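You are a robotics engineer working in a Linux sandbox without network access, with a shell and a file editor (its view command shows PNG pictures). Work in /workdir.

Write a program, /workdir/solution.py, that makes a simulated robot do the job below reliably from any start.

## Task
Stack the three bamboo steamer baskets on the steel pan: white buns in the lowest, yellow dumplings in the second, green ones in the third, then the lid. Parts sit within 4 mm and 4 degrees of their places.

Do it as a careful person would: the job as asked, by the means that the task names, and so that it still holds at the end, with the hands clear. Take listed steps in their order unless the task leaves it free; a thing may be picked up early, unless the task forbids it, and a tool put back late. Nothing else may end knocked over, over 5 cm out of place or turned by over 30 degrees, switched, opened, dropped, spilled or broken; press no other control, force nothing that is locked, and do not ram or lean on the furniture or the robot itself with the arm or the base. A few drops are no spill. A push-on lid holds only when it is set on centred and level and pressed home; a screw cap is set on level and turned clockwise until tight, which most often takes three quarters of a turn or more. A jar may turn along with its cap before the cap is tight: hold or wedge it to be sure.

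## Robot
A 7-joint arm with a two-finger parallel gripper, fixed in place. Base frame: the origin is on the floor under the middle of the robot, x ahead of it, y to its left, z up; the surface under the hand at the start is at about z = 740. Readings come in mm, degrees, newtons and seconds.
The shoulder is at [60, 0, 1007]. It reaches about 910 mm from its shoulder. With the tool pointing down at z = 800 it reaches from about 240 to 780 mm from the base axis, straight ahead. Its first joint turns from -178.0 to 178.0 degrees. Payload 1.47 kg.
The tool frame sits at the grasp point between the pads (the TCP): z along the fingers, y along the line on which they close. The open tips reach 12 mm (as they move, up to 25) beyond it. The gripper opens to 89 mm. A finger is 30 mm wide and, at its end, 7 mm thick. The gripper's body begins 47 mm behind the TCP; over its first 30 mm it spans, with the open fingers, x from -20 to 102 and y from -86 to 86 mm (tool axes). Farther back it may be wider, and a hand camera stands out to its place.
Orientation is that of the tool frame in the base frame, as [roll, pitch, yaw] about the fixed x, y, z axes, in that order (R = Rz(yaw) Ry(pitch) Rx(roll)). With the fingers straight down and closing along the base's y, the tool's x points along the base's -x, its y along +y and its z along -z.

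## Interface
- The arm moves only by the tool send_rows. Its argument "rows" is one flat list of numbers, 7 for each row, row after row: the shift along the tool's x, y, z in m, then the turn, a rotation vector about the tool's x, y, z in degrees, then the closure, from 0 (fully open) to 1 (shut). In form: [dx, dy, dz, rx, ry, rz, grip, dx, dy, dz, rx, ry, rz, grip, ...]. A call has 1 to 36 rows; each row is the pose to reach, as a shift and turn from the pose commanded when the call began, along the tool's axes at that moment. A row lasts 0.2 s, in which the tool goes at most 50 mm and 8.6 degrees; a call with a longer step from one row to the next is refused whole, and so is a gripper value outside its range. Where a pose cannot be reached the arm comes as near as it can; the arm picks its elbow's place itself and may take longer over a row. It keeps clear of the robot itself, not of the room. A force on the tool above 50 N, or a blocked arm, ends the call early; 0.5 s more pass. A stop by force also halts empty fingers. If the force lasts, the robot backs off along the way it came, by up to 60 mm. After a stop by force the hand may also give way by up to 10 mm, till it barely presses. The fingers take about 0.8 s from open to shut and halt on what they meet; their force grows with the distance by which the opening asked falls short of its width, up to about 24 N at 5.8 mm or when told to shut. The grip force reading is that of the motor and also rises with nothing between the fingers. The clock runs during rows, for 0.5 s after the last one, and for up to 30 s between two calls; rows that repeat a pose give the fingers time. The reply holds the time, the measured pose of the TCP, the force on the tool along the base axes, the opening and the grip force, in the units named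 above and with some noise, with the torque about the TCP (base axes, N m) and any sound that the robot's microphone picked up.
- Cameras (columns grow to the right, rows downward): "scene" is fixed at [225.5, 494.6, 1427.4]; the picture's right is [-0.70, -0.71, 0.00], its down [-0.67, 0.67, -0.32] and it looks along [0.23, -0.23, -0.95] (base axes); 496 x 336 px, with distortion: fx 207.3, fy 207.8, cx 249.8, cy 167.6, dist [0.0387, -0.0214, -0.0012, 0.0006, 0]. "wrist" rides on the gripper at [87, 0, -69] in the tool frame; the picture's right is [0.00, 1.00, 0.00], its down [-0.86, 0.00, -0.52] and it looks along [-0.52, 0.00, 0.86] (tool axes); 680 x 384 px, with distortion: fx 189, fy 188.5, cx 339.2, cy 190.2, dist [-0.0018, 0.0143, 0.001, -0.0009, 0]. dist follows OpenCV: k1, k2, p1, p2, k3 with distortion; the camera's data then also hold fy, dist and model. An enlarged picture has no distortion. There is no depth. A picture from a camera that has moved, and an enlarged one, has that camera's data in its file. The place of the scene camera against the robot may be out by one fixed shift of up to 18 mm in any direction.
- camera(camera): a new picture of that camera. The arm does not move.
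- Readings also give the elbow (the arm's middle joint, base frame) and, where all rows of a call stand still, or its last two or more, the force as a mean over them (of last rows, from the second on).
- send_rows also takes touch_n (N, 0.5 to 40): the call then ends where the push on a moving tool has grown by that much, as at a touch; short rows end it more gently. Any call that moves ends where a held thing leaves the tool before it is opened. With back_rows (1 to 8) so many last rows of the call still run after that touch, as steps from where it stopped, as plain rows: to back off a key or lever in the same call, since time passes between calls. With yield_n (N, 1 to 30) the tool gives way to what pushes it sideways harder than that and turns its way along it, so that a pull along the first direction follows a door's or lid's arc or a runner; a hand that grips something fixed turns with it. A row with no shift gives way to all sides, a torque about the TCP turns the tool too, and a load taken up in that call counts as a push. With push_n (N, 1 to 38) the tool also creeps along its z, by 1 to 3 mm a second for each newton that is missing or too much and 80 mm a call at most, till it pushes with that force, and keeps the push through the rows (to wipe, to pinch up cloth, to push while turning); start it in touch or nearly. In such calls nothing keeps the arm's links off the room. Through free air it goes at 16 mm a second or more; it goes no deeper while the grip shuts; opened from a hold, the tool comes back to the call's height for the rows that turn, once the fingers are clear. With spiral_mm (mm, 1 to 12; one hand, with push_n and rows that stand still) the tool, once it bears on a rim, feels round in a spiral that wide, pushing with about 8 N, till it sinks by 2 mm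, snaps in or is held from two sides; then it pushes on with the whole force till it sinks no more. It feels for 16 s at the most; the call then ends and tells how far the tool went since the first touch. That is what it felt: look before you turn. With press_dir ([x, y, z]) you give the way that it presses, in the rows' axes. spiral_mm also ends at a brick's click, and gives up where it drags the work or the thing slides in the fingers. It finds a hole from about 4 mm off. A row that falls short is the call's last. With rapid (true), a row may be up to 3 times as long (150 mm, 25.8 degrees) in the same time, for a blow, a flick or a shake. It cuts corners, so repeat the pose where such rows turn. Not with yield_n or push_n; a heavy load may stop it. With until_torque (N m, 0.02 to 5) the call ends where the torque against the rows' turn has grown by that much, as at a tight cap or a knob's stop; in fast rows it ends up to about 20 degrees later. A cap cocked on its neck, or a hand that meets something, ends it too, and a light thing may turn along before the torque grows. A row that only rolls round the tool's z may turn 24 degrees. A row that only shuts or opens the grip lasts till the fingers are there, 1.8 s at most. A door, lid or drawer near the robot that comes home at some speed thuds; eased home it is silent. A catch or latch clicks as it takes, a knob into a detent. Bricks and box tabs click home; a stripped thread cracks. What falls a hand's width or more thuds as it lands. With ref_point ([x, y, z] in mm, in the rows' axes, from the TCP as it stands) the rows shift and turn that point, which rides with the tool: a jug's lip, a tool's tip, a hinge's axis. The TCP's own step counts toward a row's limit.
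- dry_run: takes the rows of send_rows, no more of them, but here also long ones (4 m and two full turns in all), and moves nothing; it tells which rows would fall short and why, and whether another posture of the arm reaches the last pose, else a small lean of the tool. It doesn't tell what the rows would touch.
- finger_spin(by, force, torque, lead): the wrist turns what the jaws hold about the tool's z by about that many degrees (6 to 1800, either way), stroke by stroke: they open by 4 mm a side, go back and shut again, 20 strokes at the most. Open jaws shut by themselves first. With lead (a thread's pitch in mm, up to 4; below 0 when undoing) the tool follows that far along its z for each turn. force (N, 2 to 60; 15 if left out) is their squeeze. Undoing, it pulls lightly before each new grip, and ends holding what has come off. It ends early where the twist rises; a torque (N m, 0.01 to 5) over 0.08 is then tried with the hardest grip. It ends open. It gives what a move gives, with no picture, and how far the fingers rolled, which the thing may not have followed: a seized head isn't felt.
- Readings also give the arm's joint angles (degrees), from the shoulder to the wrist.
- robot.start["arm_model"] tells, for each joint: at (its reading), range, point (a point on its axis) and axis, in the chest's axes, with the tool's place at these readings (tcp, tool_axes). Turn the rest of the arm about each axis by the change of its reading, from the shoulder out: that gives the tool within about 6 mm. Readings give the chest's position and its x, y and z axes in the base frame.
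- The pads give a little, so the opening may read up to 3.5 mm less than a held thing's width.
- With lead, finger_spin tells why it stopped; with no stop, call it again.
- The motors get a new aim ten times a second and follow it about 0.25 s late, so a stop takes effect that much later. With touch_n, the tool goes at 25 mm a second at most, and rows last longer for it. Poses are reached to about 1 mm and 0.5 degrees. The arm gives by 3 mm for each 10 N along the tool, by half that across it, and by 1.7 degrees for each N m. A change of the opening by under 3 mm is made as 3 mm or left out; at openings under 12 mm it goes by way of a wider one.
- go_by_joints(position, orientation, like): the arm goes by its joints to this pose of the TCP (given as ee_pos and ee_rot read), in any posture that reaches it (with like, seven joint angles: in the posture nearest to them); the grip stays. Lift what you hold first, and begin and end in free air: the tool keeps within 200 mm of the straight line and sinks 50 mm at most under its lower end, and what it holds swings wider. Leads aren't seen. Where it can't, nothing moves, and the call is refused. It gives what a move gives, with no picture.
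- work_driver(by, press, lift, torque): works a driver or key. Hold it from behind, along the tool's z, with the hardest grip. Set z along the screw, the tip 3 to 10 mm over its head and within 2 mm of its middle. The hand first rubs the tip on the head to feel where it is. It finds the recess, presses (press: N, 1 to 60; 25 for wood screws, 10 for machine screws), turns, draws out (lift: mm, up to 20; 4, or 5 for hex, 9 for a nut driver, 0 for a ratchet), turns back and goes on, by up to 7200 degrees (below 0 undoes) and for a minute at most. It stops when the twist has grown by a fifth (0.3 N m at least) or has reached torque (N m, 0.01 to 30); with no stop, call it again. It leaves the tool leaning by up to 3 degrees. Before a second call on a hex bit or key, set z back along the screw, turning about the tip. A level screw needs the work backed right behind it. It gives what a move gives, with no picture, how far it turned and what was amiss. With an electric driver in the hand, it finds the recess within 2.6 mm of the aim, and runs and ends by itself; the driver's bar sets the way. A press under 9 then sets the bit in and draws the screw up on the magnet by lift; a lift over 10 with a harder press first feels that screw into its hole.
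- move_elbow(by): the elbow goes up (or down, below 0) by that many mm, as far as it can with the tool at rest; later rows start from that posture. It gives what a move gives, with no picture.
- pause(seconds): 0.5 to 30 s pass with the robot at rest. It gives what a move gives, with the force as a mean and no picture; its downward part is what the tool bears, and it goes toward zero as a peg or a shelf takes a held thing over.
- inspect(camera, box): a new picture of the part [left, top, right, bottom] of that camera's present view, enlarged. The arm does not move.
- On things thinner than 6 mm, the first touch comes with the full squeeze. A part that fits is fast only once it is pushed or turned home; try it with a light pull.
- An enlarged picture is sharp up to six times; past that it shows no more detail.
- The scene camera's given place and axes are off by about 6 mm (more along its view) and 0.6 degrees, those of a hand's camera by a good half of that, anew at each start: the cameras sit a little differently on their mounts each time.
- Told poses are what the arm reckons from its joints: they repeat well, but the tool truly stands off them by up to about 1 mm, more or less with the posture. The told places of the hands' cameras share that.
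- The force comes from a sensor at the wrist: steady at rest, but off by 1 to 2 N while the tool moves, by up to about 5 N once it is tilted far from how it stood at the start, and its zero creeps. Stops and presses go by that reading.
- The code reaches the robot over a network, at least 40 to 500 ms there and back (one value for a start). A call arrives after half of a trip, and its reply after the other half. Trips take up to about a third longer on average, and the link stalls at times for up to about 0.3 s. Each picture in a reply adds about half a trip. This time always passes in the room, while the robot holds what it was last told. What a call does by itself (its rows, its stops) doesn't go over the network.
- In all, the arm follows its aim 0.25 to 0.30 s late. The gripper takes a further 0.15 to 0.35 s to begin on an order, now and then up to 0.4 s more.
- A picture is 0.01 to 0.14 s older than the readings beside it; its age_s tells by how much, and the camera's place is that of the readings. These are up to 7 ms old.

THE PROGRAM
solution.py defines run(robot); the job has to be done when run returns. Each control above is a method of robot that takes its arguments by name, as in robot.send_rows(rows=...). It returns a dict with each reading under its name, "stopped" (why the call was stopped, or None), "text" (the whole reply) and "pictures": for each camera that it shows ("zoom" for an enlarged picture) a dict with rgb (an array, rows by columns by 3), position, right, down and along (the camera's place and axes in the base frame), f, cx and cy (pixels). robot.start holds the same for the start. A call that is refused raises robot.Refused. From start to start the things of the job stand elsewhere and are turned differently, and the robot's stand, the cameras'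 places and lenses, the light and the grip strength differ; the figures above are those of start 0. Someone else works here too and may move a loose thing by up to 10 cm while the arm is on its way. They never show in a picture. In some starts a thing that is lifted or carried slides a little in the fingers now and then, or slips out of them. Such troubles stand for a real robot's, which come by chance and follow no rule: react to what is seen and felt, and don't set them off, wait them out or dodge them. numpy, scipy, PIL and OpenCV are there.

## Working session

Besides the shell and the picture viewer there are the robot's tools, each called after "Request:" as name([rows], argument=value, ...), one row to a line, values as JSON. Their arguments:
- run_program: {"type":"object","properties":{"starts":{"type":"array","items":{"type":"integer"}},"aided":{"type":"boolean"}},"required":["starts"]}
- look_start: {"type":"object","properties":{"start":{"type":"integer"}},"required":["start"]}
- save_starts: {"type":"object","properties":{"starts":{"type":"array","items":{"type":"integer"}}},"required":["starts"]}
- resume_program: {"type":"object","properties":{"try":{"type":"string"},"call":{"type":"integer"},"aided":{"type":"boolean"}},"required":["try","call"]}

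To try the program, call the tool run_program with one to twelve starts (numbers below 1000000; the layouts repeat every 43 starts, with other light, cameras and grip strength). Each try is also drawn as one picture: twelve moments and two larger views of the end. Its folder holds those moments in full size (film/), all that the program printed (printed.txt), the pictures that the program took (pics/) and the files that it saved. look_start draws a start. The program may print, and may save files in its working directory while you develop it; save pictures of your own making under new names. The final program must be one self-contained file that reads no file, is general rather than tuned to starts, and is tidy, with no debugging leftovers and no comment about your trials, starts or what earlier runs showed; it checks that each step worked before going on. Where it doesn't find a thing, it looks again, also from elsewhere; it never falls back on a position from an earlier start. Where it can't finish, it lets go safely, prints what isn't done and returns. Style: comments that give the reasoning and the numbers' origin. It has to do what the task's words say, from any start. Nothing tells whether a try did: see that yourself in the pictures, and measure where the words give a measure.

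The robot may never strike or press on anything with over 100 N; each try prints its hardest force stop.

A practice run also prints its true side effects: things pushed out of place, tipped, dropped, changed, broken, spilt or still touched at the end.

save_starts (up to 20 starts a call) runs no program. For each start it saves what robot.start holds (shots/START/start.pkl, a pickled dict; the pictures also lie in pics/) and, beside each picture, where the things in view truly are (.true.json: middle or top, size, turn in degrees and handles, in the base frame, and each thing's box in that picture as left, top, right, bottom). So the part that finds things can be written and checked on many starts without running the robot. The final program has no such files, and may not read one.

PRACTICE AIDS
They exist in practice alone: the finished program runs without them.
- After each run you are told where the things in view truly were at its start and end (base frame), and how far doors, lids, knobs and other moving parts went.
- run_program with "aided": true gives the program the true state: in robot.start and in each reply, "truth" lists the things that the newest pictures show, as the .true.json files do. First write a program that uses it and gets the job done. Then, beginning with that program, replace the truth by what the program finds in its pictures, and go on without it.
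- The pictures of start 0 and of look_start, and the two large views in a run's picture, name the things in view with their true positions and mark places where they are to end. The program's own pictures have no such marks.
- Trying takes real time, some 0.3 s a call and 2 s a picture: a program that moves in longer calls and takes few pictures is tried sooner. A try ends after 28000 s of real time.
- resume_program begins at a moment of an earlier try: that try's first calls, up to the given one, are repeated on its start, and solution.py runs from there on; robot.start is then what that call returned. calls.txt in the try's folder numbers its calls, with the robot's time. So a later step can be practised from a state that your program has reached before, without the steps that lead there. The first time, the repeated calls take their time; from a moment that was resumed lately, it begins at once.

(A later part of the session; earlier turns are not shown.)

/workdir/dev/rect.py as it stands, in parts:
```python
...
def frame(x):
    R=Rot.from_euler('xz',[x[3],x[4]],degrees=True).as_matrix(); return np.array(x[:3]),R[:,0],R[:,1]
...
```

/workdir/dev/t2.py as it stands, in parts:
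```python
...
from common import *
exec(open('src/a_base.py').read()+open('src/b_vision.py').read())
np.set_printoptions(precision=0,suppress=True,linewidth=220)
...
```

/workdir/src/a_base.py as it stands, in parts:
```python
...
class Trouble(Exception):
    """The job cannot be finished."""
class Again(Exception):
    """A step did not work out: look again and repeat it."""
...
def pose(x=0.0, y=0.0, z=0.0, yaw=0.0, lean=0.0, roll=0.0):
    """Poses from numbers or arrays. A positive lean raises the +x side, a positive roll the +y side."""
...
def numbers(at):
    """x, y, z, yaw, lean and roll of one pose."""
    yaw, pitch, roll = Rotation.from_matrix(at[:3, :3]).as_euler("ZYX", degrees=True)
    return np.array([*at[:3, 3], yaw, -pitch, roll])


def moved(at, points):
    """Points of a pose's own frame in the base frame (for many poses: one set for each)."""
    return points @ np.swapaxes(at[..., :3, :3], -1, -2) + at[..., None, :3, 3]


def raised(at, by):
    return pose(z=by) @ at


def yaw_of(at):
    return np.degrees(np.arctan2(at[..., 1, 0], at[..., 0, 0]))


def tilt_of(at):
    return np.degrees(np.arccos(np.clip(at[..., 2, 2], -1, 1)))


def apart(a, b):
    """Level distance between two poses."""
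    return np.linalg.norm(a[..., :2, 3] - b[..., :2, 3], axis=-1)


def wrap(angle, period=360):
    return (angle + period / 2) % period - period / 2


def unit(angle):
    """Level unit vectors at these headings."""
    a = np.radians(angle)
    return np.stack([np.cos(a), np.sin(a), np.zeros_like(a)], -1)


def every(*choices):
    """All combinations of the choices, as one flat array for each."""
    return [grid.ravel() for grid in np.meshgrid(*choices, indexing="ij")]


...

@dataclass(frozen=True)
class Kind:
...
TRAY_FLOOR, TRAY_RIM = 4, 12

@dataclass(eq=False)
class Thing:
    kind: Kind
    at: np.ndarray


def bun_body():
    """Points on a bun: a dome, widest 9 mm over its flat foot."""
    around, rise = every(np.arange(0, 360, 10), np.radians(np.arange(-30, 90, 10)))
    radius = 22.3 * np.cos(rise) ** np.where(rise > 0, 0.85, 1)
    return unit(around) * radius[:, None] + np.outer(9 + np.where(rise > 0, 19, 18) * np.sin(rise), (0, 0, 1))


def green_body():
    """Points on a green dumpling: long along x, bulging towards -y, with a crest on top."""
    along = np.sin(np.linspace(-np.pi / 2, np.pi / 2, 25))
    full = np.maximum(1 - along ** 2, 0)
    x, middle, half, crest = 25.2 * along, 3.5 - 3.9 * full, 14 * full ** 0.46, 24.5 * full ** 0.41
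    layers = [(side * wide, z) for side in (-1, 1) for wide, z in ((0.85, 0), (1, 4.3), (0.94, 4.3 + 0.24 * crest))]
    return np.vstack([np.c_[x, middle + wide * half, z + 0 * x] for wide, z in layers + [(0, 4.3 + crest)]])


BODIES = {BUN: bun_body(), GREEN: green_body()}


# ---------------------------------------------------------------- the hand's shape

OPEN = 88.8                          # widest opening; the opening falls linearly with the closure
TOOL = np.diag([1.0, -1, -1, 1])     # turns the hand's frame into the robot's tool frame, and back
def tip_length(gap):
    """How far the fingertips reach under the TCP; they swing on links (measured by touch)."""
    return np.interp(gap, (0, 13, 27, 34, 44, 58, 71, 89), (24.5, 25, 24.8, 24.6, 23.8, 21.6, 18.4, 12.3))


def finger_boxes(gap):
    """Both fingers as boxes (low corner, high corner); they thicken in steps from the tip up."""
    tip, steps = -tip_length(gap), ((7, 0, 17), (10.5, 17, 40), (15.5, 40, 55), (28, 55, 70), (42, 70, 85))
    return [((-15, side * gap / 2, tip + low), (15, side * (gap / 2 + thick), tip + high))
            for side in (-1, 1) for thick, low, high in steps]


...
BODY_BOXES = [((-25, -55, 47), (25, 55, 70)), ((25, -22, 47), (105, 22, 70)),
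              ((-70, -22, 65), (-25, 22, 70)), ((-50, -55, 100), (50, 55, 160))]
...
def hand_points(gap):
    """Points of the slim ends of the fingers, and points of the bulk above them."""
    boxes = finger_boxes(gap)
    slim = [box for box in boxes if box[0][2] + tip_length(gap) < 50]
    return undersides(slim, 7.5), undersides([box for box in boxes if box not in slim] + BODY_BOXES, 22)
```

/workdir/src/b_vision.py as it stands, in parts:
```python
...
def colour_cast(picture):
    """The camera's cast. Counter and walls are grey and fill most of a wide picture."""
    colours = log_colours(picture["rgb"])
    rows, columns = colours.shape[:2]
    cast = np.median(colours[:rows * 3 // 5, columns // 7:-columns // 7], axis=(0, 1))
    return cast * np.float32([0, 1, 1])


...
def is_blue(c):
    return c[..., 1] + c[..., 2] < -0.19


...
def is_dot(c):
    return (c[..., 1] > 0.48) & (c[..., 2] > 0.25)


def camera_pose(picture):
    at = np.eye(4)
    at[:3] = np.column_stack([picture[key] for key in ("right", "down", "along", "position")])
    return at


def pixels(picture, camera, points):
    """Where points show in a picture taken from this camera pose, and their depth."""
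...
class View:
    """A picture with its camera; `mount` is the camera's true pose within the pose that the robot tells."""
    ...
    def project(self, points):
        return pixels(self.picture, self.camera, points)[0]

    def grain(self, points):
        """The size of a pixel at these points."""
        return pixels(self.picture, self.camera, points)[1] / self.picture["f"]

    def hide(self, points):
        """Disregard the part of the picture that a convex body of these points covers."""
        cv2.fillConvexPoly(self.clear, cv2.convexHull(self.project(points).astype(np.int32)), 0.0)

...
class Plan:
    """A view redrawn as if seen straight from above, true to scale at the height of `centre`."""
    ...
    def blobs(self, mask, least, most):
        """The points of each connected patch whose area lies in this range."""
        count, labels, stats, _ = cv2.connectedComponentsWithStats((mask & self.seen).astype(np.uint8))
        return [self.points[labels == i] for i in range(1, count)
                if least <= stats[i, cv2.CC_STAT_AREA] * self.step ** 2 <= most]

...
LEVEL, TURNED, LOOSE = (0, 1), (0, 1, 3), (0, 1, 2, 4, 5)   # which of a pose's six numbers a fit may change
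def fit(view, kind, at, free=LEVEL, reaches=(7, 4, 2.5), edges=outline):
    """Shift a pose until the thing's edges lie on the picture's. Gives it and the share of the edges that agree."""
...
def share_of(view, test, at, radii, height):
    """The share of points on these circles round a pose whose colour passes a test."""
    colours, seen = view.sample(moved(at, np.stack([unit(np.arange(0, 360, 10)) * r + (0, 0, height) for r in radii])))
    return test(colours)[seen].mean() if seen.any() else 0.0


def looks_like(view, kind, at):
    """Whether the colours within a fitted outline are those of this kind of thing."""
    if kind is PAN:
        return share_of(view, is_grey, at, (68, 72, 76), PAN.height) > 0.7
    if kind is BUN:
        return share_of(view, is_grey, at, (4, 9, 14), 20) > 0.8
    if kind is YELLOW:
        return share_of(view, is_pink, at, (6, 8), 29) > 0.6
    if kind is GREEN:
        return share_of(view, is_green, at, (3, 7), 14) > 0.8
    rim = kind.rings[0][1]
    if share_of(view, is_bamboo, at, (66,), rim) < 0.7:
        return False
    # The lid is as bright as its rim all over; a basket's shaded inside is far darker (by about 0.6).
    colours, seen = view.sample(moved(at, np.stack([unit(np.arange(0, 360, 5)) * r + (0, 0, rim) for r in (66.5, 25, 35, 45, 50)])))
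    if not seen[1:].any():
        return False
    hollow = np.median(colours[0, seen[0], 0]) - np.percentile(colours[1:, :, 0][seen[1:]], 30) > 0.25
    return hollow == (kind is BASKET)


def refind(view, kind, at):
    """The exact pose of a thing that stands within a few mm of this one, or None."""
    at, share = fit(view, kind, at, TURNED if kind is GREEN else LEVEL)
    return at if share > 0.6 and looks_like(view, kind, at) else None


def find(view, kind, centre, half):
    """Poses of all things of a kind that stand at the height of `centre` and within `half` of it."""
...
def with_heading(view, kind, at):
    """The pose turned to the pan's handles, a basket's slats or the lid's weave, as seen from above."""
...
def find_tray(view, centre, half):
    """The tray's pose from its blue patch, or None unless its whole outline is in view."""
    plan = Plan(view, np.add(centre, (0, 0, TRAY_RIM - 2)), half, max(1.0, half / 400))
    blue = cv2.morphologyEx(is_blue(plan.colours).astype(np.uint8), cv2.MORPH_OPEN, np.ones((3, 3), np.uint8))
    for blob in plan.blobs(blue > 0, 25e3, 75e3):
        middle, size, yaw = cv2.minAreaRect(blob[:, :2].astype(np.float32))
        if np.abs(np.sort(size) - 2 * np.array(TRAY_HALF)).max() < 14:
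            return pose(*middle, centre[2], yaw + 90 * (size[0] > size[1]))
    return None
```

```bash
cd /workdir; python3 - <<'E'
import re
s=open('src/a_base.py').read()
a=s.index('@dataclass(frozen=True)'); b=s.index('@dataclass(eq=False)\nclass Thing')
s=s[:a]+'''@dataclass(frozen=True, eq=False)
class Kind:
    name: str
    count: int
    radius: float
    height: float
    solids: tuple        # upright shapes that bound it; see `solid`
    period: float = 0    # the turn after which it looks the same; 0 if it is round
    rings: tuple = ()    # (radius, height) of the circular edges that show from above
    width: float = 0     # between the pads, not squeezed
    hold: float = 0      # the opening asked for to hold it
    slack: tuple = ()    # how much wider the fingers may open to pass over it, the roomiest first
    tips: float = 0      # the fingertips' height over its foot when it is gripped
    places: tuple = (0,)  # headings of its places on the stack, from the pan's x axis
    spread: float = 0    # their distance from the stack's axis


def solid(radius, top, a=0j, b=0j, hollow=-99):
    """All that is lower than `top` and between `hollow` and `radius` from the line a-b (x + iy)."""
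    return a, b, hollow, radius, top


# Sizes are measured on the things. The places are read off the leaflet's drawings: the pan's handles
# lie along its y axis, and so do the baskets' slats. Food dents at 7 N; its holds give about 3 N.
# A green dumpling is widest at its foot and has to be gripped there. A yellow one is gripped high, so
# that the thick part of the fingers passes over its neighbours.
PAN = Kind("pan", 1, 79, 54, (solid(79, 54), solid(13, 42, -12 + 95j, 12 + 95j), solid(13, 42, -12 - 95j, 12 - 95j)),
           180, ((78.4, 54), (64.9, 54), (62.8, 52)))
BASKET = Kind("basket", 3, 69, 57, (solid(69.5, 57, hollow=62),),
              180, ((69.3, 57), (64.2, 57), (62.6, 55)), width=8, slack=(22,), tips=29)
LID = Kind("lid", 1, 69, 53, (solid(69.5, 30), solid(13, 53)),
           180, ((69.2, 24.5), (64.2, 24.5)), width=26, slack=(20,), tips=33)
BUN = Kind("white bun", 3, 22, 31, (solid(22.3, 18), solid(18, 25), solid(10, 31)),
           width=44, hold=39, slack=(10, 5), tips=3.5, places=(-90, 30, 150), spread=32)
YELLOW = Kind("yellow dumpling", 4, 16.5, 32, (solid(16.5, 27), solid(8, 32)), 0, ((11.5, 27), (3.2, 31.5)),
              width=33, hold=28, slack=(10, 5), tips=11, places=(-67.5, 22.5, 112.5, 202.5), spread=32)
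GREEN = Kind("green dumpling", 3, 26, 28, (solid(14, 14, -5, 5), solid(9, 14, -17, 17), solid(6, 28, -15, 15)), 360,
             width=28, hold=24, slack=(10, 4), tips=2, places=(-90, 30, 150), spread=33.5)
CORNERS = (98 + 143j, -98 + 143j, -98 - 143j, 98 - 143j)
TRAY = Kind("tray", 1, 176, 12, tuple(solid(2, 12, CORNERS[i - 1], CORNERS[i]) for i in range(4)), 180)
FOODS = (BUN, YELLOW, GREEN)

COUNTER = 740            # the counter's height, as the job gives it
NEST = 8                 # a basket's or the lid's foot sinks this far into what is under it
BASKET_FLOOR = 11        # top of the slats over the foot
WALL_MIDDLE = 65.3       # radius at which flat pads meet a basket's wall
DOT_HEIGHT = 31.3        # middle of the red dot on a yellow dumpling
TRAY_HALF = (100, 145)   # half the tray's width and length
TRAY_FLOOR = 4


'''+s[b:]
s=s.replace('''class Thing:
    kind: Kind
    at: np.ndarray
''','''class Thing:
    kind: Kind
    at: np.ndarray

    def solids(self):
        rows = np.array(self.kind.solids, complex)
        rows[:, :2] = rows[:, :2] * np.exp(1j * np.radians(yaw_of(self.at))) + complex(*self.at[:2, 3])
        rows[:, 4] += self.at[2, 3] + self.kind.radius * np.sin(np.radians(tilt_of(self.at)))
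        return rows


def envelope(kind):
    """Points of a round cage that holds a thing: its lower edge first, then its upper edge."""
    ring = unit(np.arange(0, 360, 15)) * kind.radius
    return np.vstack([ring, ring + (0, 0, kind.rings[0][1] if kind is LID else kind.height)])


def distances(points, solids):
    """For each point and each solid: how far beside it and how far over it the point is (below 0 within)."""
    a, b = solids[:, 0], solids[:, 1]
    hollow, radius, top = solids[:, 2:].real.T
    offset = (points[..., 0] + 1j * points[..., 1])[..., None] - a
    share = np.clip((offset * np.conj(b - a)).real / (np.abs(b - a) ** 2 + 1e-9), 0, 1)
    distance = np.abs(offset - share * (b - a))
    return np.maximum(distance - radius, hollow - distance), points[..., 2, None] - top
''')
open('src/a_base.py','w').write(s)
s=open('src/b_vision.py').read()
s=s.replace("(0, 0, TRAY_RIM - 2)","(0, 0, TRAY.height - 2)")
s=s.replace('''        return share_of(view, is_grey, at, (68, 72, 76), PAN.height) > 0.7
''','''        return min(share_of(view, is_grey, at, radii, PAN.height) for radii in ((68, 72, 76), (15, 30, 45, 60))) > 0.7
''')
open('src/b_vision.py','w').write(s)
E
cat > src/c_arm.py <<'E'


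# ---------------------------------------------------------------- the arm

def hand_pose(reply):
    at = np.eye(4)
    at[:3] = np.column_stack([Rotation.from_euler("xyz", reply["ee_rot"], degrees=True).as_matrix(), reply["ee_pos"]])
    return at @ TOOL


class Arm:
    """Moves the hand and keeps track of where it is. A path is an array with the `numbers` of its poses."""

    # The hand's own frame puts the wrist joint 247 mm over the TCP and 76 mm to the side of it,
    # and upper arm and forearm stretch to 648.8 mm (from the arm's model).
    WRIST_UP, WRIST_SIDE, STRETCH_LIMITS = 247, 76, (190, 640)
    TWIST_LIMIT = 155    # the last joint turns by 175 either way; a lean takes up some of that

    def __init__(self, robot):
        start = robot.start
        self.robot, self.asked_gap = robot, OPEN
        self.shoulder = start["chest position"] + np.dot(start["arm_model"]["point"][0], start["chest axes"])
        self.note(start)

    def note(self, reply, aim=None):
        """Rows count from the pose last commanded. It is known only from the aim and the reading: take their mean."""
        self.reply, self.gap = reply, reply["finger_gap"]
        self.at = self.measured = hand_pose(reply)
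        if aim is not None and not reply["stopped"] and self.distance_to(aim) < 3:
            self.at = aim @ pose(*numbers(np.linalg.inv(aim) @ self.measured) / 2)

    def distance_to(self, at):
        return np.linalg.norm((self.measured - at)[:3, 3])

    def heading(self, at):
        offset = at[..., :3, 3] - self.shoulder
        return np.degrees(np.arctan2(offset[..., 1], offset[..., 0]))

    def twist(self, hands):
        """How far the last joint is from its middle, where the camera is on the side away from the robot."""
        return wrap(yaw_of(hands) - self.heading(hands))

    def stretch(self, hands):
        """The distance from the shoulder to the wrist joint."""
        up = hands[..., :3, 2]
        offset = hands[..., :3, 3] + self.WRIST_UP * up - self.shoulder
        along = (offset * up).sum(-1)
        return np.hypot(along, np.linalg.norm(offset - along[..., None] * up, axis=-1) - self.WRIST_SIDE)

    def out_of_reach(self, hands):
        stretch = self.stretch(hands)
        return np.abs(stretch - np.clip(stretch, *self.STRETCH_LIMITS))

    def line(self, goal, pivot=(0, 0, 0)):
        """The path to a pose on which the hand's point `pivot` goes straight and the last joint stays in its range."""
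        ends, joint = np.array([numbers(self.at), numbers(goal)]), self.reply["joint angles"][6]
        ends[:, 3] = (self.heading(self.at) - joint + wrap(self.twist(self.at) + joint),
                      self.heading(goal) + self.twist(goal))
        path = np.linspace(*ends, 41)
        swing = pose(0, 0, 0, *path[:, 3:].T)[:, :3, :3] @ pivot
        path[:, :3] += np.linspace(swing[0], swing[-1], len(path)) - swing
        return path

    def send(self, poses, **options):
        """One row for each pose. Tells why the call was stopped, if it was."""
        steps = np.linalg.inv(self.at @ TOOL) @ poses @ TOOL
        turns = Rotation.from_matrix(steps[:, :3, :3]).as_rotvec(degrees=True)
        rows = np.column_stack([steps[:, :3, 3] / 1000, turns, np.full(len(poses), 1 - self.asked_gap / OPEN)])
        self.note(self.robot.send_rows(rows=rows.ravel().tolist(), **options), poses[-1])
        return self.reply["stopped"]

    def follow(self, legs, pace):
        """Go along these paths at up to `pace` mm and 7 degrees a row, easing in and out of each."""
        calls = [[]]
        for path in legs:
            steps = np.diff(path, axis=0)
            rows = np.r_[0, np.cumsum(np.maximum(np.linalg.norm(steps[:, :3], axis=1) / pace,
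                                                 np.linalg.norm(steps[:, 3:], axis=1) / 7))]
            if rows[-1] < 0.005:
                continue
            # A call's turn has to stay under half a circle, so long paths go in pieces.
            marks = np.linspace(0, rows[-1], int(rows[-1] / 20) + 2)
            for low, high in zip(marks, marks[1:]):
                speeds = np.convolve(np.ones(int(high - low) + 1), np.ones(3))
                at = low + (high - low) * np.r_[np.cumsum(speeds) / speeds.sum(), 1]
                if len(calls[-1]) + len(at) > 36 or (low > 0 and calls[-1]):
                    calls.append([])
                calls[-1] += list(pose(*(np.interp(at, rows, column) for column in path.T)))
        for poses in filter(None, calls):
            if self.send(np.array(poses)):
                raise Again(self.reply["stopped"])

    def feel_down(self, goal, force):
        """Creep to a pose close by, stopping at a touch. Tells by how much the hand stayed above it."""
        path = self.line(goal)
        # A stop takes effect a row late, and the arm presses with 3 N more for each mm: hence the short rows.
        count = min(int(self.distance_to(goal) / 2.2) + 1, 35)
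        shares = np.r_[1:count + 1, count] / count
        self.send(pose(*(path[0] + shares[:, None] * (path[-1] - path[0])).T), touch_n=force)
        return self.measured[2, 3] - goal[2, 3]

    def rise(self, by):
        self.follow([self.line(raised(self.at, by))], 15)

    def grip(self, gap):
        """Set the opening. Soft food that gives way can end the call early; then it is sent again."""
        self.asked_gap = gap
        for _ in range(3):
            if not self.send(np.array([self.at] * 2)):
                return


class Eyes:
    """The wrist camera."""

    def __init__(self, robot, arm):
        self.robot, self.arm, self.lens = robot, arm, robot.start["pictures"]["wrist"]
        self.on_hand = np.linalg.inv(arm.measured) @ camera_pose(self.lens)
        self.cast, self.mount = None, np.eye(4)

    def view(self, point=None, half=0):
        """A picture of all that is in view, or an enlarged one of what lies within `half` of a point."""
        if point is None:
            picture = self.robot.camera(camera="wrist")["pictures"]["wrist"]
        else:
            ring = point + half * unit(np.arange(0, 360, 15))
            where = pixels(self.lens, self.arm.measured @ self.on_hand, ring)[0]
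            size = np.array(self.lens["rgb"].shape[1::-1])
            low = np.clip(where.min(0), 0, size - 40)
            box = np.r_[low, np.clip(where.max(0), low + 40, size)]
            picture = self.robot.inspect(camera="wrist", box=[int(edge) for edge in box])["pictures"]["zoom"]
        if self.cast is None:
            self.cast = colour_cast(picture)
        view = View(picture, self.cast, self.mount)
        for low, high in finger_boxes(self.arm.gap) + BODY_BOXES[:1]:
            view.hide(moved(self.arm.measured, np.column_stack(every(*zip(low, high)))))
        return view

    def calibrate(self, sightings, dots):
        """Find how the camera sits on the hand from pictures of the same dots, taken with the hand turned.

        `sightings` holds a picture, the dots' numbers and their pixels for each pose. Tells the typical miss.
        """
        def misses(x):
            mount, shifts = pose(*x[:6]), x[7:7 + 2 * len(dots)].reshape(-1, 2)
            points = dots + np.column_stack([shifts, np.full(len(dots), x[6])])
            out = []
            for picture, which, seen in sightings:
                expected, depth = pixels(picture, camera_pose(picture) @ mount, points[which])
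                out.append((expected - seen) * depth[:, None] / picture["f"])
            # Each miss is scaled by its likely size: 0.4 mm for a dot, 3 mm and 0.25 degrees for the mount.
            return np.r_[np.vstack(out).ravel() / 0.4, x[:3] / 3, x[3:6] / 0.25, x[6] / 0.5]
        solved = least_squares(misses, np.zeros(7 + 2 * len(dots)), loss="soft_l1", f_scale=2)
        self.mount = pose(*solved.x[:6])
        return 0.4 * np.percentile(np.abs(solved.fun[:-7]), 70)
E
```

```text
(no output)
```

```bash
cd /workdir; cat > src/d_plan.py <<'E'


# ---------------------------------------------------------------- planning

def grips(kind):
    """Ways to hold a thing: the hand's poses in the thing's frame, and a cost for each."""
    up = pose(z=tip_length(kind.hold))
    if kind is BASKET:
        # Anywhere on the wall, with the camera to either side. A lean turns about the middle of the pads.
        around, side, lean = every(np.arange(0, 360, 10), (-90, 90), (-10, 0, 10, 20, 30))
        x, y, _ = WALL_MIDDLE * unit(around).T
        half = (kind.height - kind.tips) / 2
        return pose(x, y, kind.tips + half, around + side, lean) @ raised(up, -half), (lean / 12) ** 2
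    if kind is LID:
        yaw, lean, roll, shift = every(np.arange(0, 360, 15), (0, 7, 14, 21), [0], [0])
    elif kind is GREEN:
        yaw, lean, roll, shift = every((0, 180), (-6, 0, 6), (-8, 0, 8), [0])
    else:
        yaw, lean, roll, shift = every([0], (-5, 0, 5, 10, 15, 20, 25), [0], (-3, 0, 3))
    # A tilt lowers one corner of the fingertips, so the hand stays higher by that much.
    z = kind.tips + 14 * np.abs(np.sin(np.radians(lean))) + 16 * np.abs(np.sin(np.radians(roll)))
    cost = (lean / (4 if kind is GREEN else 12)) ** 2 + (roll / 3) ** 2 + (shift / 4) ** 2
    return pose(yaw=yaw) @ pose(shift, 0, z, 0, lean, roll) @ up, cost


def settings(kind, places):
    """Poses in which a thing may be let go at these places (in the frame of its seat), and a cost for each."""
    if kind not in FOODS:
        # One that cannot be turned right in this grip is set on as it comes, and turned in a second grip.
        yaw = np.arange(0, 360, 30)
        return pose(yaw=yaw), 30.0 * (yaw % kind.period != 0)
    # Food may be let go a little tilted, which gains reach or keeps the fingers off the wall. It settles flat.
    if kind is GREEN:
        place, yaw, lean, roll = every(places, [90], (-6, 0, 6), (0, -4, -7, -10))
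    else:
        place, yaw, lean, roll = every(places, np.arange(0, 360, 15), (-10, -5, 0, 5), [0])
    x, y, _ = kind.spread * unit(place).T
    z = 0.8 + 0.7 * kind.radius * np.abs(np.sin(np.radians(lean))) + 14 * np.abs(np.sin(np.radians(roll)))
    return pose(x, y, z, place + yaw, lean, roll), (lean / 5) ** 2 + (roll / 7) ** 2


class Room:
    """What is known to stand on the counter, and the ways that this leaves open for the hand."""

    def __init__(self, arm):
        self.arm = arm
        self.loose = []     # things that stand by themselves
        self.stack = []     # the pan and the parts that sit well on it, from the bottom up
        self.on_top = []    # what rests on the stack and belongs to the step in hand
        # Walls and the leaflet are not mapped. The hand keeps within the outline of the robot's own place,
        # its own at the start and all things seen, and so stays off them.
        self.free = np.vstack([arm.shoulder + 200 * unit(np.arange(0, 360, 30)), moved(arm.measured, hand_points(OPEN)[1])])
        self.widen(self.free)

    def widen(self, points):
        hull = ConvexHull(np.vstack([self.free, points])[:, :2])
        self.free, self.borders = np.vstack([self.free, points])[hull.vertices], hull.equations

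    def outside(self, points):
        return np.maximum((points[..., :2] @ self.borders[:, :2].T + self.borders[:, 2]).max(-1), 0)

    def of(self, kind):
        return [thing for thing in self.loose if thing.kind is kind]

    def add(self, thing):
        """Whatever was on the map in its place is this same thing, or has gone."""
        def group(kind):
            return kind in FOODS, kind is TRAY
        within = 20 if thing.kind in FOODS else np.inf if thing.kind is TRAY else 100
        self.loose = [other for other in self.loose
                      if group(other.kind) != group(thing.kind) or apart(other.at, thing.at) > within] + [thing]
        corners = np.array([(c.real, c.imag, 0) for c in CORNERS])
        self.widen(moved(thing.at, corners if thing.kind is TRAY else envelope(thing.kind)))

    def on_tray(self, at):
        return any((np.abs((np.linalg.inv(tray.at) @ at)[:2, 3]) < TRAY_HALF).all() for tray in self.of(TRAY))

    def solids(self, points, without=None, margin=30):
        """The solids that come near these points."""
        rows = np.vstack([np.array([solid(0, 0)], complex)] +
                         [thing.solids() for thing in self.loose + self.stack + self.on_top if thing is not without])
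        points = points.reshape(-1, 3)
        near = (np.maximum(*distances(points[::len(points) // 1500 + 1], rows)) < margin).any(0)
        near[0] = True
        return rows[near]

    def clearance(self, points, without):
        solids = self.solids(points, without)
        return np.concatenate([np.maximum(*distances(part, solids)).min((1, 2))
                               for part in np.array_split(points, len(points) // 200 + 1)])

    def awkwardness(self, hands, gap, via=(), without=None):
        """A cost for each hand pose, endless where the arm cannot take it or the poses `via` that lead to it."""
        cost = 0.5 * (self.arm.twist(hands) / 150) ** 2
        for at in (hands, *via):
            cost += 0.5 * (np.maximum(self.arm.stretch(at) - 600, 0) / 40) ** 2
            cost[(self.arm.out_of_reach(at) > 0) | (np.abs(self.arm.twist(at)) > Arm.TWIST_LIMIT)] = np.inf
        possible = np.isfinite(cost)
        if possible.any():
            slim, bulk = (moved(hands[possible], points) for points in hand_points(gap))
            # The fingers should have 6 mm of room and the bulk of the hand 14.
            cost[possible] += ((np.maximum(6 - self.clearance(slim, without), 0) / 2) ** 2
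                               + (np.maximum(14 - self.clearance(bulk, without), 0) / 5) ** 2
                               + (self.outside(bulk).max(1) / 15) ** 2)
        return cost

    def route(self, goal, cargo):
        """Three legs to a pose: straight up, across over everything, straight down.

        `cargo` holds the points of what is carried, in the hand's frame.
        """
        arm = self.arm
        slim, bulk = hand_points(max(arm.gap, arm.asked_gap))
        points = np.vstack([slim[::3], bulk, cargo])
        line = arm.line(goal, cargo.mean(0) if len(cargo) else np.zeros(3))
        inward = -unit(arm.heading(pose(*line.T))) * np.sin(np.linspace(0, np.pi, len(line)))[:, None] ** 0.7
        options = []
        for bow in (0, 40, 80, 160, -60):
            path = line.copy()
            path[:, :3] += bow * inward
            swept = moved(pose(*path.T), points)
            beside, over = distances(swept, self.solids(swept * (1, 1, 0)))
            # 12 mm over all that is within 20, and over anything loose that may have been moved into the way.
            lift = np.maximum(np.where(beside < 20, 12 - over, 0).max((1, 2)), COUNTER + 69 - swept[..., 2].min(1))
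            gone = np.r_[0, np.cumsum(np.linalg.norm(np.diff(swept[..., :2], axis=0), axis=2).max(1))]
            # Heights change no steeper than 1 to 1, so the cargo stays low as long as it can.
            path[:, 2] = (path[:, 2] + np.maximum(lift, 0) - np.abs(gone - gone[:, None])).max(1)
            outside = self.outside(swept).max(1)
            options.append((arm.out_of_reach(pose(*path.T)).max() + outside.max() - outside[[0, -1]].max()
                            + abs(bow) / 20, path))
        path = min(options, key=lambda option: option[0])[1]
        return np.array([line[0], path[0]]), path, np.array([path[-1], line[-1]])
E
cat > src/e_job.py <<'E'


# ---------------------------------------------------------------- the job

class Job:
    SPARE_TRIES = 7      # for each step, on top of one for each thing
    HOVER = 18           # between the fingertips or the held thing and what they are about to go down on
    CLOSE, HIGH = 190, 320   # the camera's height over what it looks at

    def __init__(self, robot):
        self.robot, self.arm = robot, Arm(robot)
        self.eyes, self.room = Eyes(robot, self.arm), Room(self.arm)
        self.held = None    # the thing in the hand, with its pose in the hand's frame
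        self.origin = None  # the hand's pose where that thing was gripped
        self.steps = [kind for food in FOODS for kind in (BASKET, food)] + [LID]

    def build(self):
        self.survey()
        while self.steps:
            self.do_step(self.steps[0])
            self.steps.pop(0)

    # ------------------------------------------------ getting about and looking

    def travel(self, goal):
        cargo = moved(self.held.at, envelope(self.held.kind)) if self.held else np.zeros((0, 3))
        self.arm.follow(self.room.route(goal, cargo), 25 if self.held else 35)
        if self.arm.distance_to(goal) > 5:
            raise Again("the hand did not get there")

    def look_down(self, point, height):
        """Bring the camera over a point, or as near to that as there is reach and room, with the fingers aside."""
        heading = self.arm.heading(pose(*point))
        turn, lean, back, higher = every(np.arange(-90, 91, 30), (14, 24), (0, 30, 60, 120, 200), (0, 60, 120))
        hands = pose(yaw=heading + turn, lean=lean)
        hands[:, :3, 3] = (point + np.outer(height + higher, (0, 0, 1)) - np.outer(back, unit(heading))
                           - hands[:, :3, :3] @ self.eyes.on_hand[:3, 3])
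        cost = (self.room.awkwardness(hands, OPEN) + (back / 20) ** 2 + (higher / 40) ** 2 + lean / 20
                + np.abs(self.arm.twist(hands) - self.arm.twist(self.arm.at)) / 300)
        if not np.isfinite(cost.min()):
            raise Again("that spot cannot be looked at")
        self.arm.asked_gap = OPEN
        self.travel(hands[cost.argmin()])

    def view(self, point=None, half=0, past_stack=True):
        """A view in which the held thing and, if the look goes past it, the stack count as hidden parts."""
        view = self.eyes.view(point, half)
        if self.held:
            view.hide(moved(self.arm.measured @ self.held.at, envelope(self.held.kind)))
        for part in self.room.stack[1:] if past_stack else ():
            view.hide(moved(part.at, envelope(part.kind)))
        return view

    def notice(self, view, kind, point, half):
        """Put the loose things of a kind that show round a point on the map, and give them."""
        room, seen = self.room, []
        for at in find(view, kind, (*point[:2], COUNTER + TRAY_FLOOR * (kind in FOODS)), half):
            if kind in FOODS and not room.on_tray(at):
                at = refind(view, kind, raised(at, -TRAY_FLOOR))
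            elif kind not in FOODS and view.grain(at[:3, 3]) > 1 and all(apart(at, t.at) > 12 for t in room.of(kind)):
                # From afar one round thing is easily taken for another, so a new one is checked enlarged.
                at = refind(self.view(at[:3, 3] + (0, 0, kind.height), 110), kind, at)
            if at is not None and all(apart(at, part.at) > 60 for part in room.stack):
                seen.append(Thing(kind, at))
                room.add(seen[-1])
        # With more on the map than there can be, those that failed to show have been moved.
        missed = [thing for thing in room.of(kind) if thing not in seen and apart(thing.at, pose(*point)) < half]
        for thing in missed[:max(len(room.of(kind)) - self.left(kind), 0)]:
            room.loose.remove(thing)
        return seen

    def left(self, kind):
        """How many things of a kind are not on the stack."""
        if kind in FOODS and kind not in self.steps:
            return 0
        return kind.count - sum(thing.kind is kind for thing in self.room.stack + self.room.on_top)

    def notice_food(self, point):
        """From above a point: put the tray and the food round it on the map."""
        view = self.view(point, 200)
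        tray = find_tray(view, (*point[:2], COUNTER), 260)
        if tray is not None:
            self.room.add(Thing(TRAY, tray))
        return [thing for kind in FOODS if self.left(kind) for thing in self.notice(view, kind, point, 190)]

    def scan(self, point, for_food):
        """Map all that shows from high over a point of the counter."""
        self.look_down(point, self.HIGH)
        view = self.view()
        tray = find_tray(view, point, 500)
        if tray is not None:
            self.room.add(Thing(TRAY, tray))
        for kind in (PAN, LID, BASKET):
            if self.left(kind):
                self.notice(view, kind, point, 450)
        if for_food:
            self.notice_food(point)

    def spots(self, near):
        """Points all over the known part of the counter, from this one outwards."""
        x, y = every(np.arange(-900, 901, 50), np.arange(-900, 901, 50))
        grid, visited = np.column_stack([x + self.arm.shoulder[0], y + self.arm.shoulder[1], COUNTER + 0 * x]), []
        distance = np.hypot(x, y)
        while True:
            options = grid[(self.room.outside(grid) == 0) & (distance > 330)]
            for spot in visited:
                options = options[np.linalg.norm(options - spot, axis=1) > 180]
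            if not len(options):
                return
            visited.append(options[np.linalg.norm(options[:, :2] - near[:2], axis=1).argmin()])
            yield visited[-1]

    def search(self, kind, near, least=1):
        """Look from one spot after another until so many things of a kind are on the map."""
        for spot in self.spots(near):
            if len(self.room.of(kind)) >= least:
                return
            try:
                self.scan(spot, kind in FOODS)
            except Again as why:
                print(f"Looking for a {kind.name}: {why}")
        if not self.room.of(kind):
            raise Trouble(f"no {kind.name} is to be seen")

    def fetch(self, kind):
        """A loose thing of this kind, freshly seen from above; the farthest first, as it needs the best place."""
        near = self.room.stack[0].at[:3, 3] if self.room.stack else self.arm.at[:3, 3]
        for _ in range(6):
            self.search(kind, near)
            thing = max(self.room.of(kind), key=lambda thing: apart(thing.at, pose(*self.arm.shoulder)))
            near = thing.at[:3, 3]
            if kind in FOODS:
                point = self.room.of(TRAY)[0].at[:3, 3] if self.room.on_tray(thing.at) else near
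                self.look_down(point, self.HIGH)
                seen = [other for other in self.notice_food(point) if other.kind is kind]
                if seen:
                    return max(seen, key=lambda thing: apart(thing.at, pose(*self.arm.shoulder)))
            else:
                point = near + (0, 0, kind.rings[0][1])
                self.look_down(point, self.CLOSE)
                view = self.view(point, 125)
                for found in self.notice(view, kind, point, 25):
                    found.at = with_heading(view, kind, found.at)
                    return found
            if thing in self.room.loose:
                self.room.loose.remove(thing)
            self.scan(np.r_[near[:2], COUNTER], kind in FOODS)
        raise Trouble(f"no {kind.name} shows clearly")

    # ------------------------------------------------ getting ready

    def survey(self):
        """Find everything, beginning where the scene camera shows the blue tray."""
        picture = self.robot.start["pictures"]["scene"]
        plan = Plan(View(picture, colour_cast(picture)), np.r_[self.arm.shoulder[:2], COUNTER], 900, 4)
        patches = plan.blobs(is_blue(plan.colours), 15e3, 80e3)
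        point = max(patches, key=len).mean(0) if patches else np.r_[self.arm.at[:2, 3], COUNTER]
        self.room.widen(point + 100 * unit(np.arange(0, 360, 30)))
        self.scan(point, True)
        self.search(YELLOW, point, 3)
        self.calibrate()
        for kind in (PAN, LID, BASKET):
            known = [thing.at[:3, 3] for thing in self.room.loose if thing.kind not in FOODS + (TRAY,)]
            self.search(kind, np.mean(known or [point], 0), kind.count)
        self.stand_on(self.fetch(PAN))

    def calibrate(self):
        """The camera sits up to 6 mm off its told place. The yellow dumplings' red dots serve as marks to find that."""
        for _ in range(3):
            dots = np.array([thing.at[:3, 3] for thing in self.room.of(YELLOW)]) + (0, 0, DOT_HEIGHT)
            middle = dots.mean(0)
            heading, distance = self.arm.heading(pose(*middle)), apart(pose(*middle), pose(*self.arm.shoulder))
            x, y, _ = self.arm.shoulder + unit(heading) * min(distance, 620)
            sightings = []
            for twist, lean, height in ((-120, 0, 150), (0, 0, 150), (120, 0, 150), (0, 0, 250), (0, 30, 170)):
                self.travel(pose(x, y, COUNTER + height, heading + twist, lean))
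                view = self.view(middle, np.linalg.norm(dots - middle, axis=1).max() + 30)
                plan = Plan(view, middle, 160, 0.5)
                found = np.array([blob.mean(0) for blob in plan.blobs(is_dot(plan.colours), 15, 110)]).reshape(-1, 3)
                which, match = np.nonzero(np.linalg.norm(dots[:, None] - found, axis=2) < 20)
                sightings.append((view.picture, which, view.project(found[match])))
            if all(len(which) for _, which, _ in sightings[:3]) and self.eyes.calibrate(sightings, dots) < 0.7:
                return
            self.scan(np.r_[middle[:2], COUNTER], True)
            self.search(YELLOW, middle)
        print("The camera's calibration is uncertain.")

    def stand_on(self, pan):
        """Make the pan the foot of the stack. The leaflet draws it with its -y handle towards the cook."""
        if (np.linalg.inv(pan.at) @ pose(*self.arm.shoulder))[1, 3] > 0:
            pan.at = pan.at @ pose(yaw=180)
        self.room.loose.remove(pan)
        self.room.stack = [pan]

    # ------------------------------------------------ the stack

    def seat(self, kind):
        """The frame in which a thing's places on the stack are given."""
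        top = self.room.stack[-1]
        z = top.at[2, 3] + (BASKET_FLOOR if kind in FOODS else top.kind.height - NEST)
        return pose(*top.at[:2, 3], z, yaw_of(self.room.stack[0].at))

    def rim(self):
        top = self.room.stack[-1]
        return top.at[:3, 3] + (0, 0, top.kind.height)

    def track_stack(self, view):
        """Measure the stack's top anew. Tells whether it shows where it was."""
        top = self.room.stack[-1]
        at = refind(view, top.kind, top.at)
        if at is None or apart(at, top.at) > 6:
            return False
        self.shift_stack(at[:3, 3] - top.at[:3, 3])
        return True

    def shift_stack(self, by):
        for thing in self.room.stack + self.room.on_top:
            thing.at = pose(*by) @ thing.at

    def recover_stack(self):
        """Find the stack again after it has been moved."""
        top = self.room.stack[-1]
        for spot in self.spots(self.rim()):
            self.look_down(np.r_[spot[:2], self.rim()[2]], 260)
            for at in find(self.view(past_stack=False), top.kind, np.r_[spot[:2], top.at[2, 3]], 160):
                self.shift_stack(at[:3, 3] - top.at[:3, 3])
                pan = self.room.stack[0]
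                self.look_down(moved(pan.at, np.array([[0, -90, PAN.height]]))[0], self.CLOSE + 50)
                yaw = yaw_of(with_heading(self.view(pan.at[:3, 3], 140), PAN, pan.at))
                pan.at = pan.at @ pose(yaw=wrap(yaw - yaw_of(pan.at), 180))
                return
        raise Trouble("the stack is not to be seen")

    def review(self, kind):
        """Look down on the stack and note the things of this step that rest on it."""
        self.room.on_top = self.room.on_top if kind in FOODS else self.room.on_top[:1]
        for _ in range(3):
            self.look_down(self.rim() + (0, 0, 0 if kind in FOODS else 40), self.CLOSE)
            view = self.view(self.rim(), 125, past_stack=False)
            if kind not in FOODS:
                for at in find(view, kind, self.seat(kind)[:3, 3], 20):
                    self.room.on_top = [Thing(kind, with_heading(view, kind, fit(view, kind, at, LOOSE, (4, 2.5))[0]))]
                    return
            if self.track_stack(view):
                found = find(view, kind, self.seat(kind)[:3, 3], 45) if kind in FOODS else []
                self.room.on_top = [Thing(kind, at) for at in found if apart(at, self.seat(kind)) < 55]
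                return
            self.recover_stack()
        raise Trouble("the top of the stack does not show clearly")

    def miss(self, thing, place):
        """How far a thing is from a place, as a share of the 4 mm and 4 degrees allowed."""
        kind = thing.kind
        goal = self.seat(kind) @ pose(*kind.spread * unit(place), place + 90 * (kind is GREEN))
        turn = abs(wrap(yaw_of(thing.at) - yaw_of(goal), kind.period)) if kind.period else 0
        return max(np.linalg.norm((thing.at - goal)[:3, 3]), turn, tilt_of(thing.at)) / 4

    def do_step(self, kind):
        """Bring things of a kind to the stack, and put right those that sit badly, until all its places are filled."""
        tries = len(kind.places) + self.SPARE_TRIES
        for attempt in range(tries + 1):
            try:
                self.review(kind)
                # A margin is kept for the camera's own error, until the tries run short.
                allowed = 0.75 if attempt < tries - 3 else 1
                free = [p for p in kind.places if all(self.miss(thing, p) > allowed for thing in self.room.on_top)]
                astray = [t for t in self.room.on_top if all(self.miss(t, p) > allowed for p in kind.places)]
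                if not free:
                    if kind not in FOODS:
                        part = self.room.on_top.pop()
                        self.room.stack.append(Thing(kind, pose(*part.at[:2, 3], self.seat(kind)[2, 3], yaw_of(part.at))))
                    self.room.on_top = []
                    return
                if attempt < tries:
                    self.take(astray[0] if astray else self.fetch(kind), free)
                    self.put(free)
            except Again as why:
                print(f"{kind.name}: {why}; trying again")
                self.let_go()
        raise Trouble(f"the {kind.name} does not get into its place")

    # ------------------------------------------------ taking and putting

    def staging(self, kind, hands):
        """Where the hand waits before it goes down. A basket or the lid would hide the stack, so it stays back."""
        if kind in FOODS:
            return raised(hands, BASKET.height - BASKET_FLOOR + self.HOVER)
        back = np.broadcast_to(np.eye(4), hands.shape).copy()
        back[..., :3, 3] = -50 * unit(yaw_of(hands)) + (0, 0, NEST + self.HOVER)
        return back @ hands

    def putting_costs(self, kind, places, ways, without=None):
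        """The settings at these places, and the cost of each setting (rows) in each way of holding (columns)."""
        own, cost = settings(kind, places)
        hands = (self.seat(kind) @ own)[:, None] @ ways
        via = self.staging(kind, hands)
        over = raised(hands, (via - hands)[..., 2, 3])
        return own, cost[:, None] + self.room.awkwardness(hands, kind.width + kind.slack[-1], (via, over), without)

    def take(self, thing, places):
        """Grip a thing in the way that suits both its place and the one that it is going to."""
        kind, room, arm = thing.kind, self.room, self.arm
        ways, cost = grips(kind)
        turns = pose(yaw=[0] if kind.period else np.arange(0, 360, 15))
        hands = (thing.at @ turns)[:, None] @ ways
        lift = max(kind.height, BASKET.height - BASKET_FLOOR if thing in room.on_top else 0) - kind.tips + self.HOVER
        taking = np.array([room.awkwardness(hands, kind.width + slack, [raised(hands, lift)], thing) + 1.5 * i
                           for i, slack in enumerate(kind.slack)])
        total = taking + cost + self.putting_costs(kind, places, ways, thing)[1].min(0)
        opening, turn, way = np.unravel_index(total.argmin(), total.shape)
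        if not total.min() < 150:
            raise Trouble(f"there is no way to grip the {kind.name}")
        hand = hands[turn, way]
        arm.asked_gap = kind.width + kind.slack[opening]
        self.travel(raised(hand, lift))
        if thing in room.loose:
            # A last look, from the posture of the grip: someone may have moved it while the arm was on its way.
            view = self.view(thing.at[:3, 3] + (0, 0, kind.height / 2), kind.radius + 25)
            at = refind(view, kind, thing.at)
            if at is None or apart(at, thing.at) > 6 or abs(wrap(yaw_of(at) - yaw_of(thing.at))) > 8:
                raise Again("it is no longer where it was")
            hand = at @ turns[turn] @ ways[way]
            self.travel(raised(hand, lift))
        # Nothing but a green dumpling's grip is so low that the floor has to be felt for.
        beyond = kind.tips + 1.5 if kind is GREEN else 0
        short = arm.feel_down(raised(hand, -beyond), 3) - beyond
        if short > 3:
            raise Again("the fingers met something on the way down")
        if kind is GREEN and arm.reply["stopped"]:
            arm.rise(kind.tips)
        arm.grip(kind.hold)
        for things in (room.loose, room.on_top):
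            if thing in things:
                things.remove(thing)
        self.held, self.origin = Thing(kind, np.linalg.inv(ways[way])), arm.at
        if kind not in FOODS and abs(arm.gap - kind.width) > 3.5:
            raise Again("the fingers did not close on it")

    def check_hold(self):
        """Make sure that the thing is still in the hand, and measure how a basket or the lid hangs in it."""
        kind, hand = self.held.kind, self.arm.measured
        at = hand @ self.held.at
        view = self.eyes.view(None if kind not in FOODS else at[:3, 3] + (0, 0, kind.height / 2), 50)
        if kind in FOODS:
            return
        if abs(self.arm.gap - kind.width) > 3.5:
            self.held = None
            raise Again("it slipped out of the fingers")
        at, share = fit(view, kind, at, LOOSE)
        if share > 0.5:
            self.held.at = np.linalg.inv(hand) @ at

    def put(self, places):
        """Set the held thing down in the best of these places."""
        kind, arm = self.held.kind, self.arm
        for _ in range(4):
            own, cost = self.putting_costs(kind, places, np.linalg.inv(self.held.at)[None])
            if not cost.min() < 150:
                raise Again("its place cannot be reached in this grip")

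            def goal():
                return self.seat(kind) @ own[cost.argmin()] @ np.linalg.inv(self.held.at)
            planned = goal()
            self.travel(self.staging(kind, planned))
            self.check_hold()
            if not self.track_stack(self.view(self.rim(), 95, past_stack=False)):
                raise Again("the stack is no longer where it was")
            if apart(goal(), planned) < 6:
                break
        hand = goal()
        arm.follow([arm.line(raised(hand, self.staging(kind, hand)[2, 3] - hand[2, 3]))], 15)
        # Food is let go just over the slats. A basket or the lid goes down until it bears.
        beyond = 0 if kind in FOODS else 3
        short = arm.feel_down(raised(hand, -beyond), 3) - beyond
        if short > 14:
            raise Again("it met something on the way down")
        self.room.on_top.append(Thing(kind, arm.measured @ self.held.at))
        self.release()

    def release(self):
        kind, self.held = self.held.kind, None
        self.arm.grip(kind.width + kind.slack[-1])
        self.arm.rise(max(kind.height, BASKET.height - BASKET_FLOOR) - kind.tips + self.HOVER)

    def let_go(self):
        """Get the hand empty and free: what it holds goes back to where it was taken from."""
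        if self.held:
            thing = Thing(self.held.kind, self.origin @ self.held.at)
            try:
                self.travel(raised(self.origin, 60))
                self.arm.feel_down(self.origin, 3)
            except Again as why:
                print(f"Putting the {thing.kind.name} back: {why}")
            if thing.at[2, 3] < COUNTER + 10:
                self.room.add(thing)
            self.release()
        else:
            self.arm.rise(50)


def run(robot):
    job = Job(robot)
    try:
        job.build()
        print("Done: the steamer is stacked and closed.")
    except (Trouble, Again, robot.Refused) as why:
        print(f"Stopped: {why}. Not done: {', '.join(kind.name for kind in job.steps)}.")
        job.let_go()
E
cat > dev/dbg.py <<'E'


# ---- development only
import pickle, time, traceback
np.set_printoptions(precision=1, suppress=True, linewidth=200)
NAMES = {PAN: 'pan', BASKET: 'basket', LID: 'lid', BUN: 'bun', YELLOW: 'open', GREEN: 'cres', TRAY: 'tray'}
LOG = []; TRUTH = [None]; NCALL = [0]; TRACE = []
class Proxy:
    def __init__(s, r): s._r = r; s.start = r.start; s.Refused = r.Refused; TRUTH[0] = r.start.get('truth')
    def __getattr__(s, n):
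        f = getattr(s._r, n)
        def g(**k):
            r = f(**k); NCALL[0] += 1
            if r.get('truth') is not None: TRUTH[0] = r['truth']
            if r.get('stopped') and 'as much as' not in r['stopped']: say('STOP', r['stopped'], r.get('force'), r.get('finger_gap'))
            if n == 'send_rows' and any(w in r['text'] for w in ('short', 'sound', 'heard', 'thud')): say('TEXT', r['text'].replace('\n', ' | ')[:600])
            return r
        return g
def say(*a): TRACE.append(' '.join(str(x) for x in (NCALL[0],) + a))
def err(kind, at):
    T = [t for t in TRUTH[0] or [] if NAMES[kind] in t['name']]
    if not T: return ''
    c = moved(at, np.array([[0, 0, kind.height / 2]]))[0]
    t = min(T, key=lambda t: np.linalg.norm(c - t['centre']))
    return 'err %s yaw %.1f tilt %.1f/%s' % (c - t['centre'], wrap(yaw_of(at) - t['yaw'], kind.period) if kind.period else 0, tilt_of(at), t['tilt'])
def hook(cls, name, before=None, after=None):
    f = getattr(cls, name)
    def g(s, *a, **k):
        if before: before(s, *a, **k)
        r = f(s, *a, **k)
        if after: after(s, r, *a, **k)
        return r
    setattr(cls, name, g)
def hn(arm): q = numbers(arm.measured); return '%s tw %.0f st %.0f' % (q, arm.twist(arm.measured), arm.stretch(arm.measured))
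hook(Eyes, 'view', after=lambda s, v, *a, **k: LOG.append(dict(call=NCALL[0], pic=v.picture, hand=s.arm.measured, gap=s.arm.gap, cast=s.cast, mount=s.mount, truth=TRUTH[0], args=a, held=JOB[0].held and (NAMES[JOB[0].held.kind], JOB[0].held.at), who=[f.name for f in traceback.extract_stack()[-6:-2]])))
hook(Eyes, 'calibrate', after=lambda s, r, si, d: say('cal', [len(x[1]) for x in si], 'miss %.2f' % r, numbers(s.mount).round(2).tolist(), 'cast', (s.cast * 100)))
hook(Job, 'scan', after=lambda s, r, p, f: say('scan', p, [(NAMES[t.kind], *t.at[:2, 3].round().astype(int).tolist()) for t in s.room.loose]))
hook(Job, 'fetch', after=lambda s, t, k: say('fetch', NAMES[k], numbers(t.at)[:4], err(k, t.at)))
hook(Job, 'review', after=lambda s, r, k: say('review', NAMES[k], 'top', err(s.room.stack[-1].kind, s.room.stack[-1].at), *['\n     miss %.1f %s' % (4 * min(s.miss(t, p) for p in k.places), err(k, t.at)) for t in s.room.on_top]))
hook(Job, 'take', after=lambda s, r, t, p: say('took', NAMES[t.kind], hn(s.arm), 'gap', s.arm.gap, 'F', s.arm.reply['grasp_force']))
hook(Job, 'check_hold', after=lambda s, r: say('hold', s.arm.gap, s.arm.reply['grasp_force'], err(s.held.kind, s.arm.measured @ s.held.at)))
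hook(Arm, 'feel_down', after=lambda s, r, g, f: say('  down short %.1f' % r, 'touch' if s.reply['stopped'] else '', s.reply['force'], hn(s), 'xy %.1f' % apart(s.measured, g)))
JOB = [None]
hook(Job, 'build', before=lambda s: JOB.__setitem__(0, s))
_run = run; _print = print
def print(*a): say('PRINT', *a); _print(NCALL[0], *a)
def run(robot):
    t0 = time.time(); c0 = time.process_time()
    try: _run(Proxy(robot))
    except Exception: print(traceback.format_exc())
    finally:
        _print('calls', NCALL[0], 'pics', len(LOG), 'real %.0f cpu %.0f' % (time.time() - t0, time.process_time() - c0))
        open('trace.txt', 'w').write('\n'.join(TRACE) + '\n'); pickle.dump(LOG, open('log.pkl', 'wb'))
E
cat > dev/mk.sh <<'E'
#!/bin/sh
cd /workdir; cat src/a_base.py src/b_vision.py src/c_arm.py src/d_plan.py src/e_job.py > solution.py
[ "$1" = final ] || cat dev/dbg.py >> solution.py
python3 -c "import ast;ast.parse(open('solution.py').read())" && wc -l solution.py
E
chmod +x dev/mk.sh; tail -c 200 src/a_base.py | cat -A | tail -3; dev/mk.sh
```

```text
    return undersides(slim, 7.5), undersides([box for box in boxes if box not in slim] + BODY_BOXES, 22)$
$
$
1284 solution.py
```

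Request:
run_program(starts=[0], aided=true)

```text
start 0: the program ran to its end; ended at 640 s after 286 calls; force stops 0; side effects: ds mai0 broken; ds mai3 broken; picture: runs/014_start0/film.png
truly, at the start (base frame, mm): steel steamer pan middle [489.0, 454.0, 767.0], turned -7.0 degrees; bamboo basket middle [493.0, 199.0, 768.0], turned -44.0 degrees; pork bun middle [278.0, 696.0, 759.0], turned -47.0 degrees; pork bun middle [377.0, 622.0, 759.0], turned -35.0 degrees; pork bun middle [302.0, 625.0, 759.0], turned -23.0 degrees; bamboo basket middle [642.0, 318.0, 768.0], turned -29.0 degrees; open dumpling middle [230.0, 632.0, 760.0], turned -47.0 degrees; open dumpling middle [329.0, 558.0, 760.0], turned -35.0 degrees; open dumpling middle [189.0, 581.0, 760.0], turned -23.0 degrees; open dumpling middle [258.0, 566.0, 760.0], turned -11.0 degrees; bamboo basket middle [722.0, 122.0, 768.0], turned 121.0 degrees; crescent dumpling middle [278.0, 501.0, 758.0], turned -47.0 degrees; crescent dumpling middle [163.0, 515.0, 758.0], turned -35.0 degrees; crescent dumpling middle [229.0, 460.0, 758.0], turned -23.0 degrees; woven steamer lid middle [359.0, 311.0, 766.0], turned 131.0 degrees
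truly, at the end (base frame, mm): steel steamer pan middle [489.0, 454.0, 767.0], turned -7.0 degrees; bamboo basket middle [491.0, 453.0, 912.0], turned -8.0 degrees; bamboo basket middle [490.0, 453.0, 863.0], turned -6.0 degrees; bamboo basket middle [489.0, 455.0, 814.0], turned 173.0 degrees; woven steamer lid middle [492.0, 454.0, 959.0], turned 172.0 degrees; dim sum leaflet middle [684.0, 600.0, 873.0], turned -43.0 degrees; blue dim sum tray middle [269.0, 581.0, 746.0], turned -37.0 degrees
286 Done: the steamer is stacked and closed.
calls 286 pics 98 real 301 cpu 16
```

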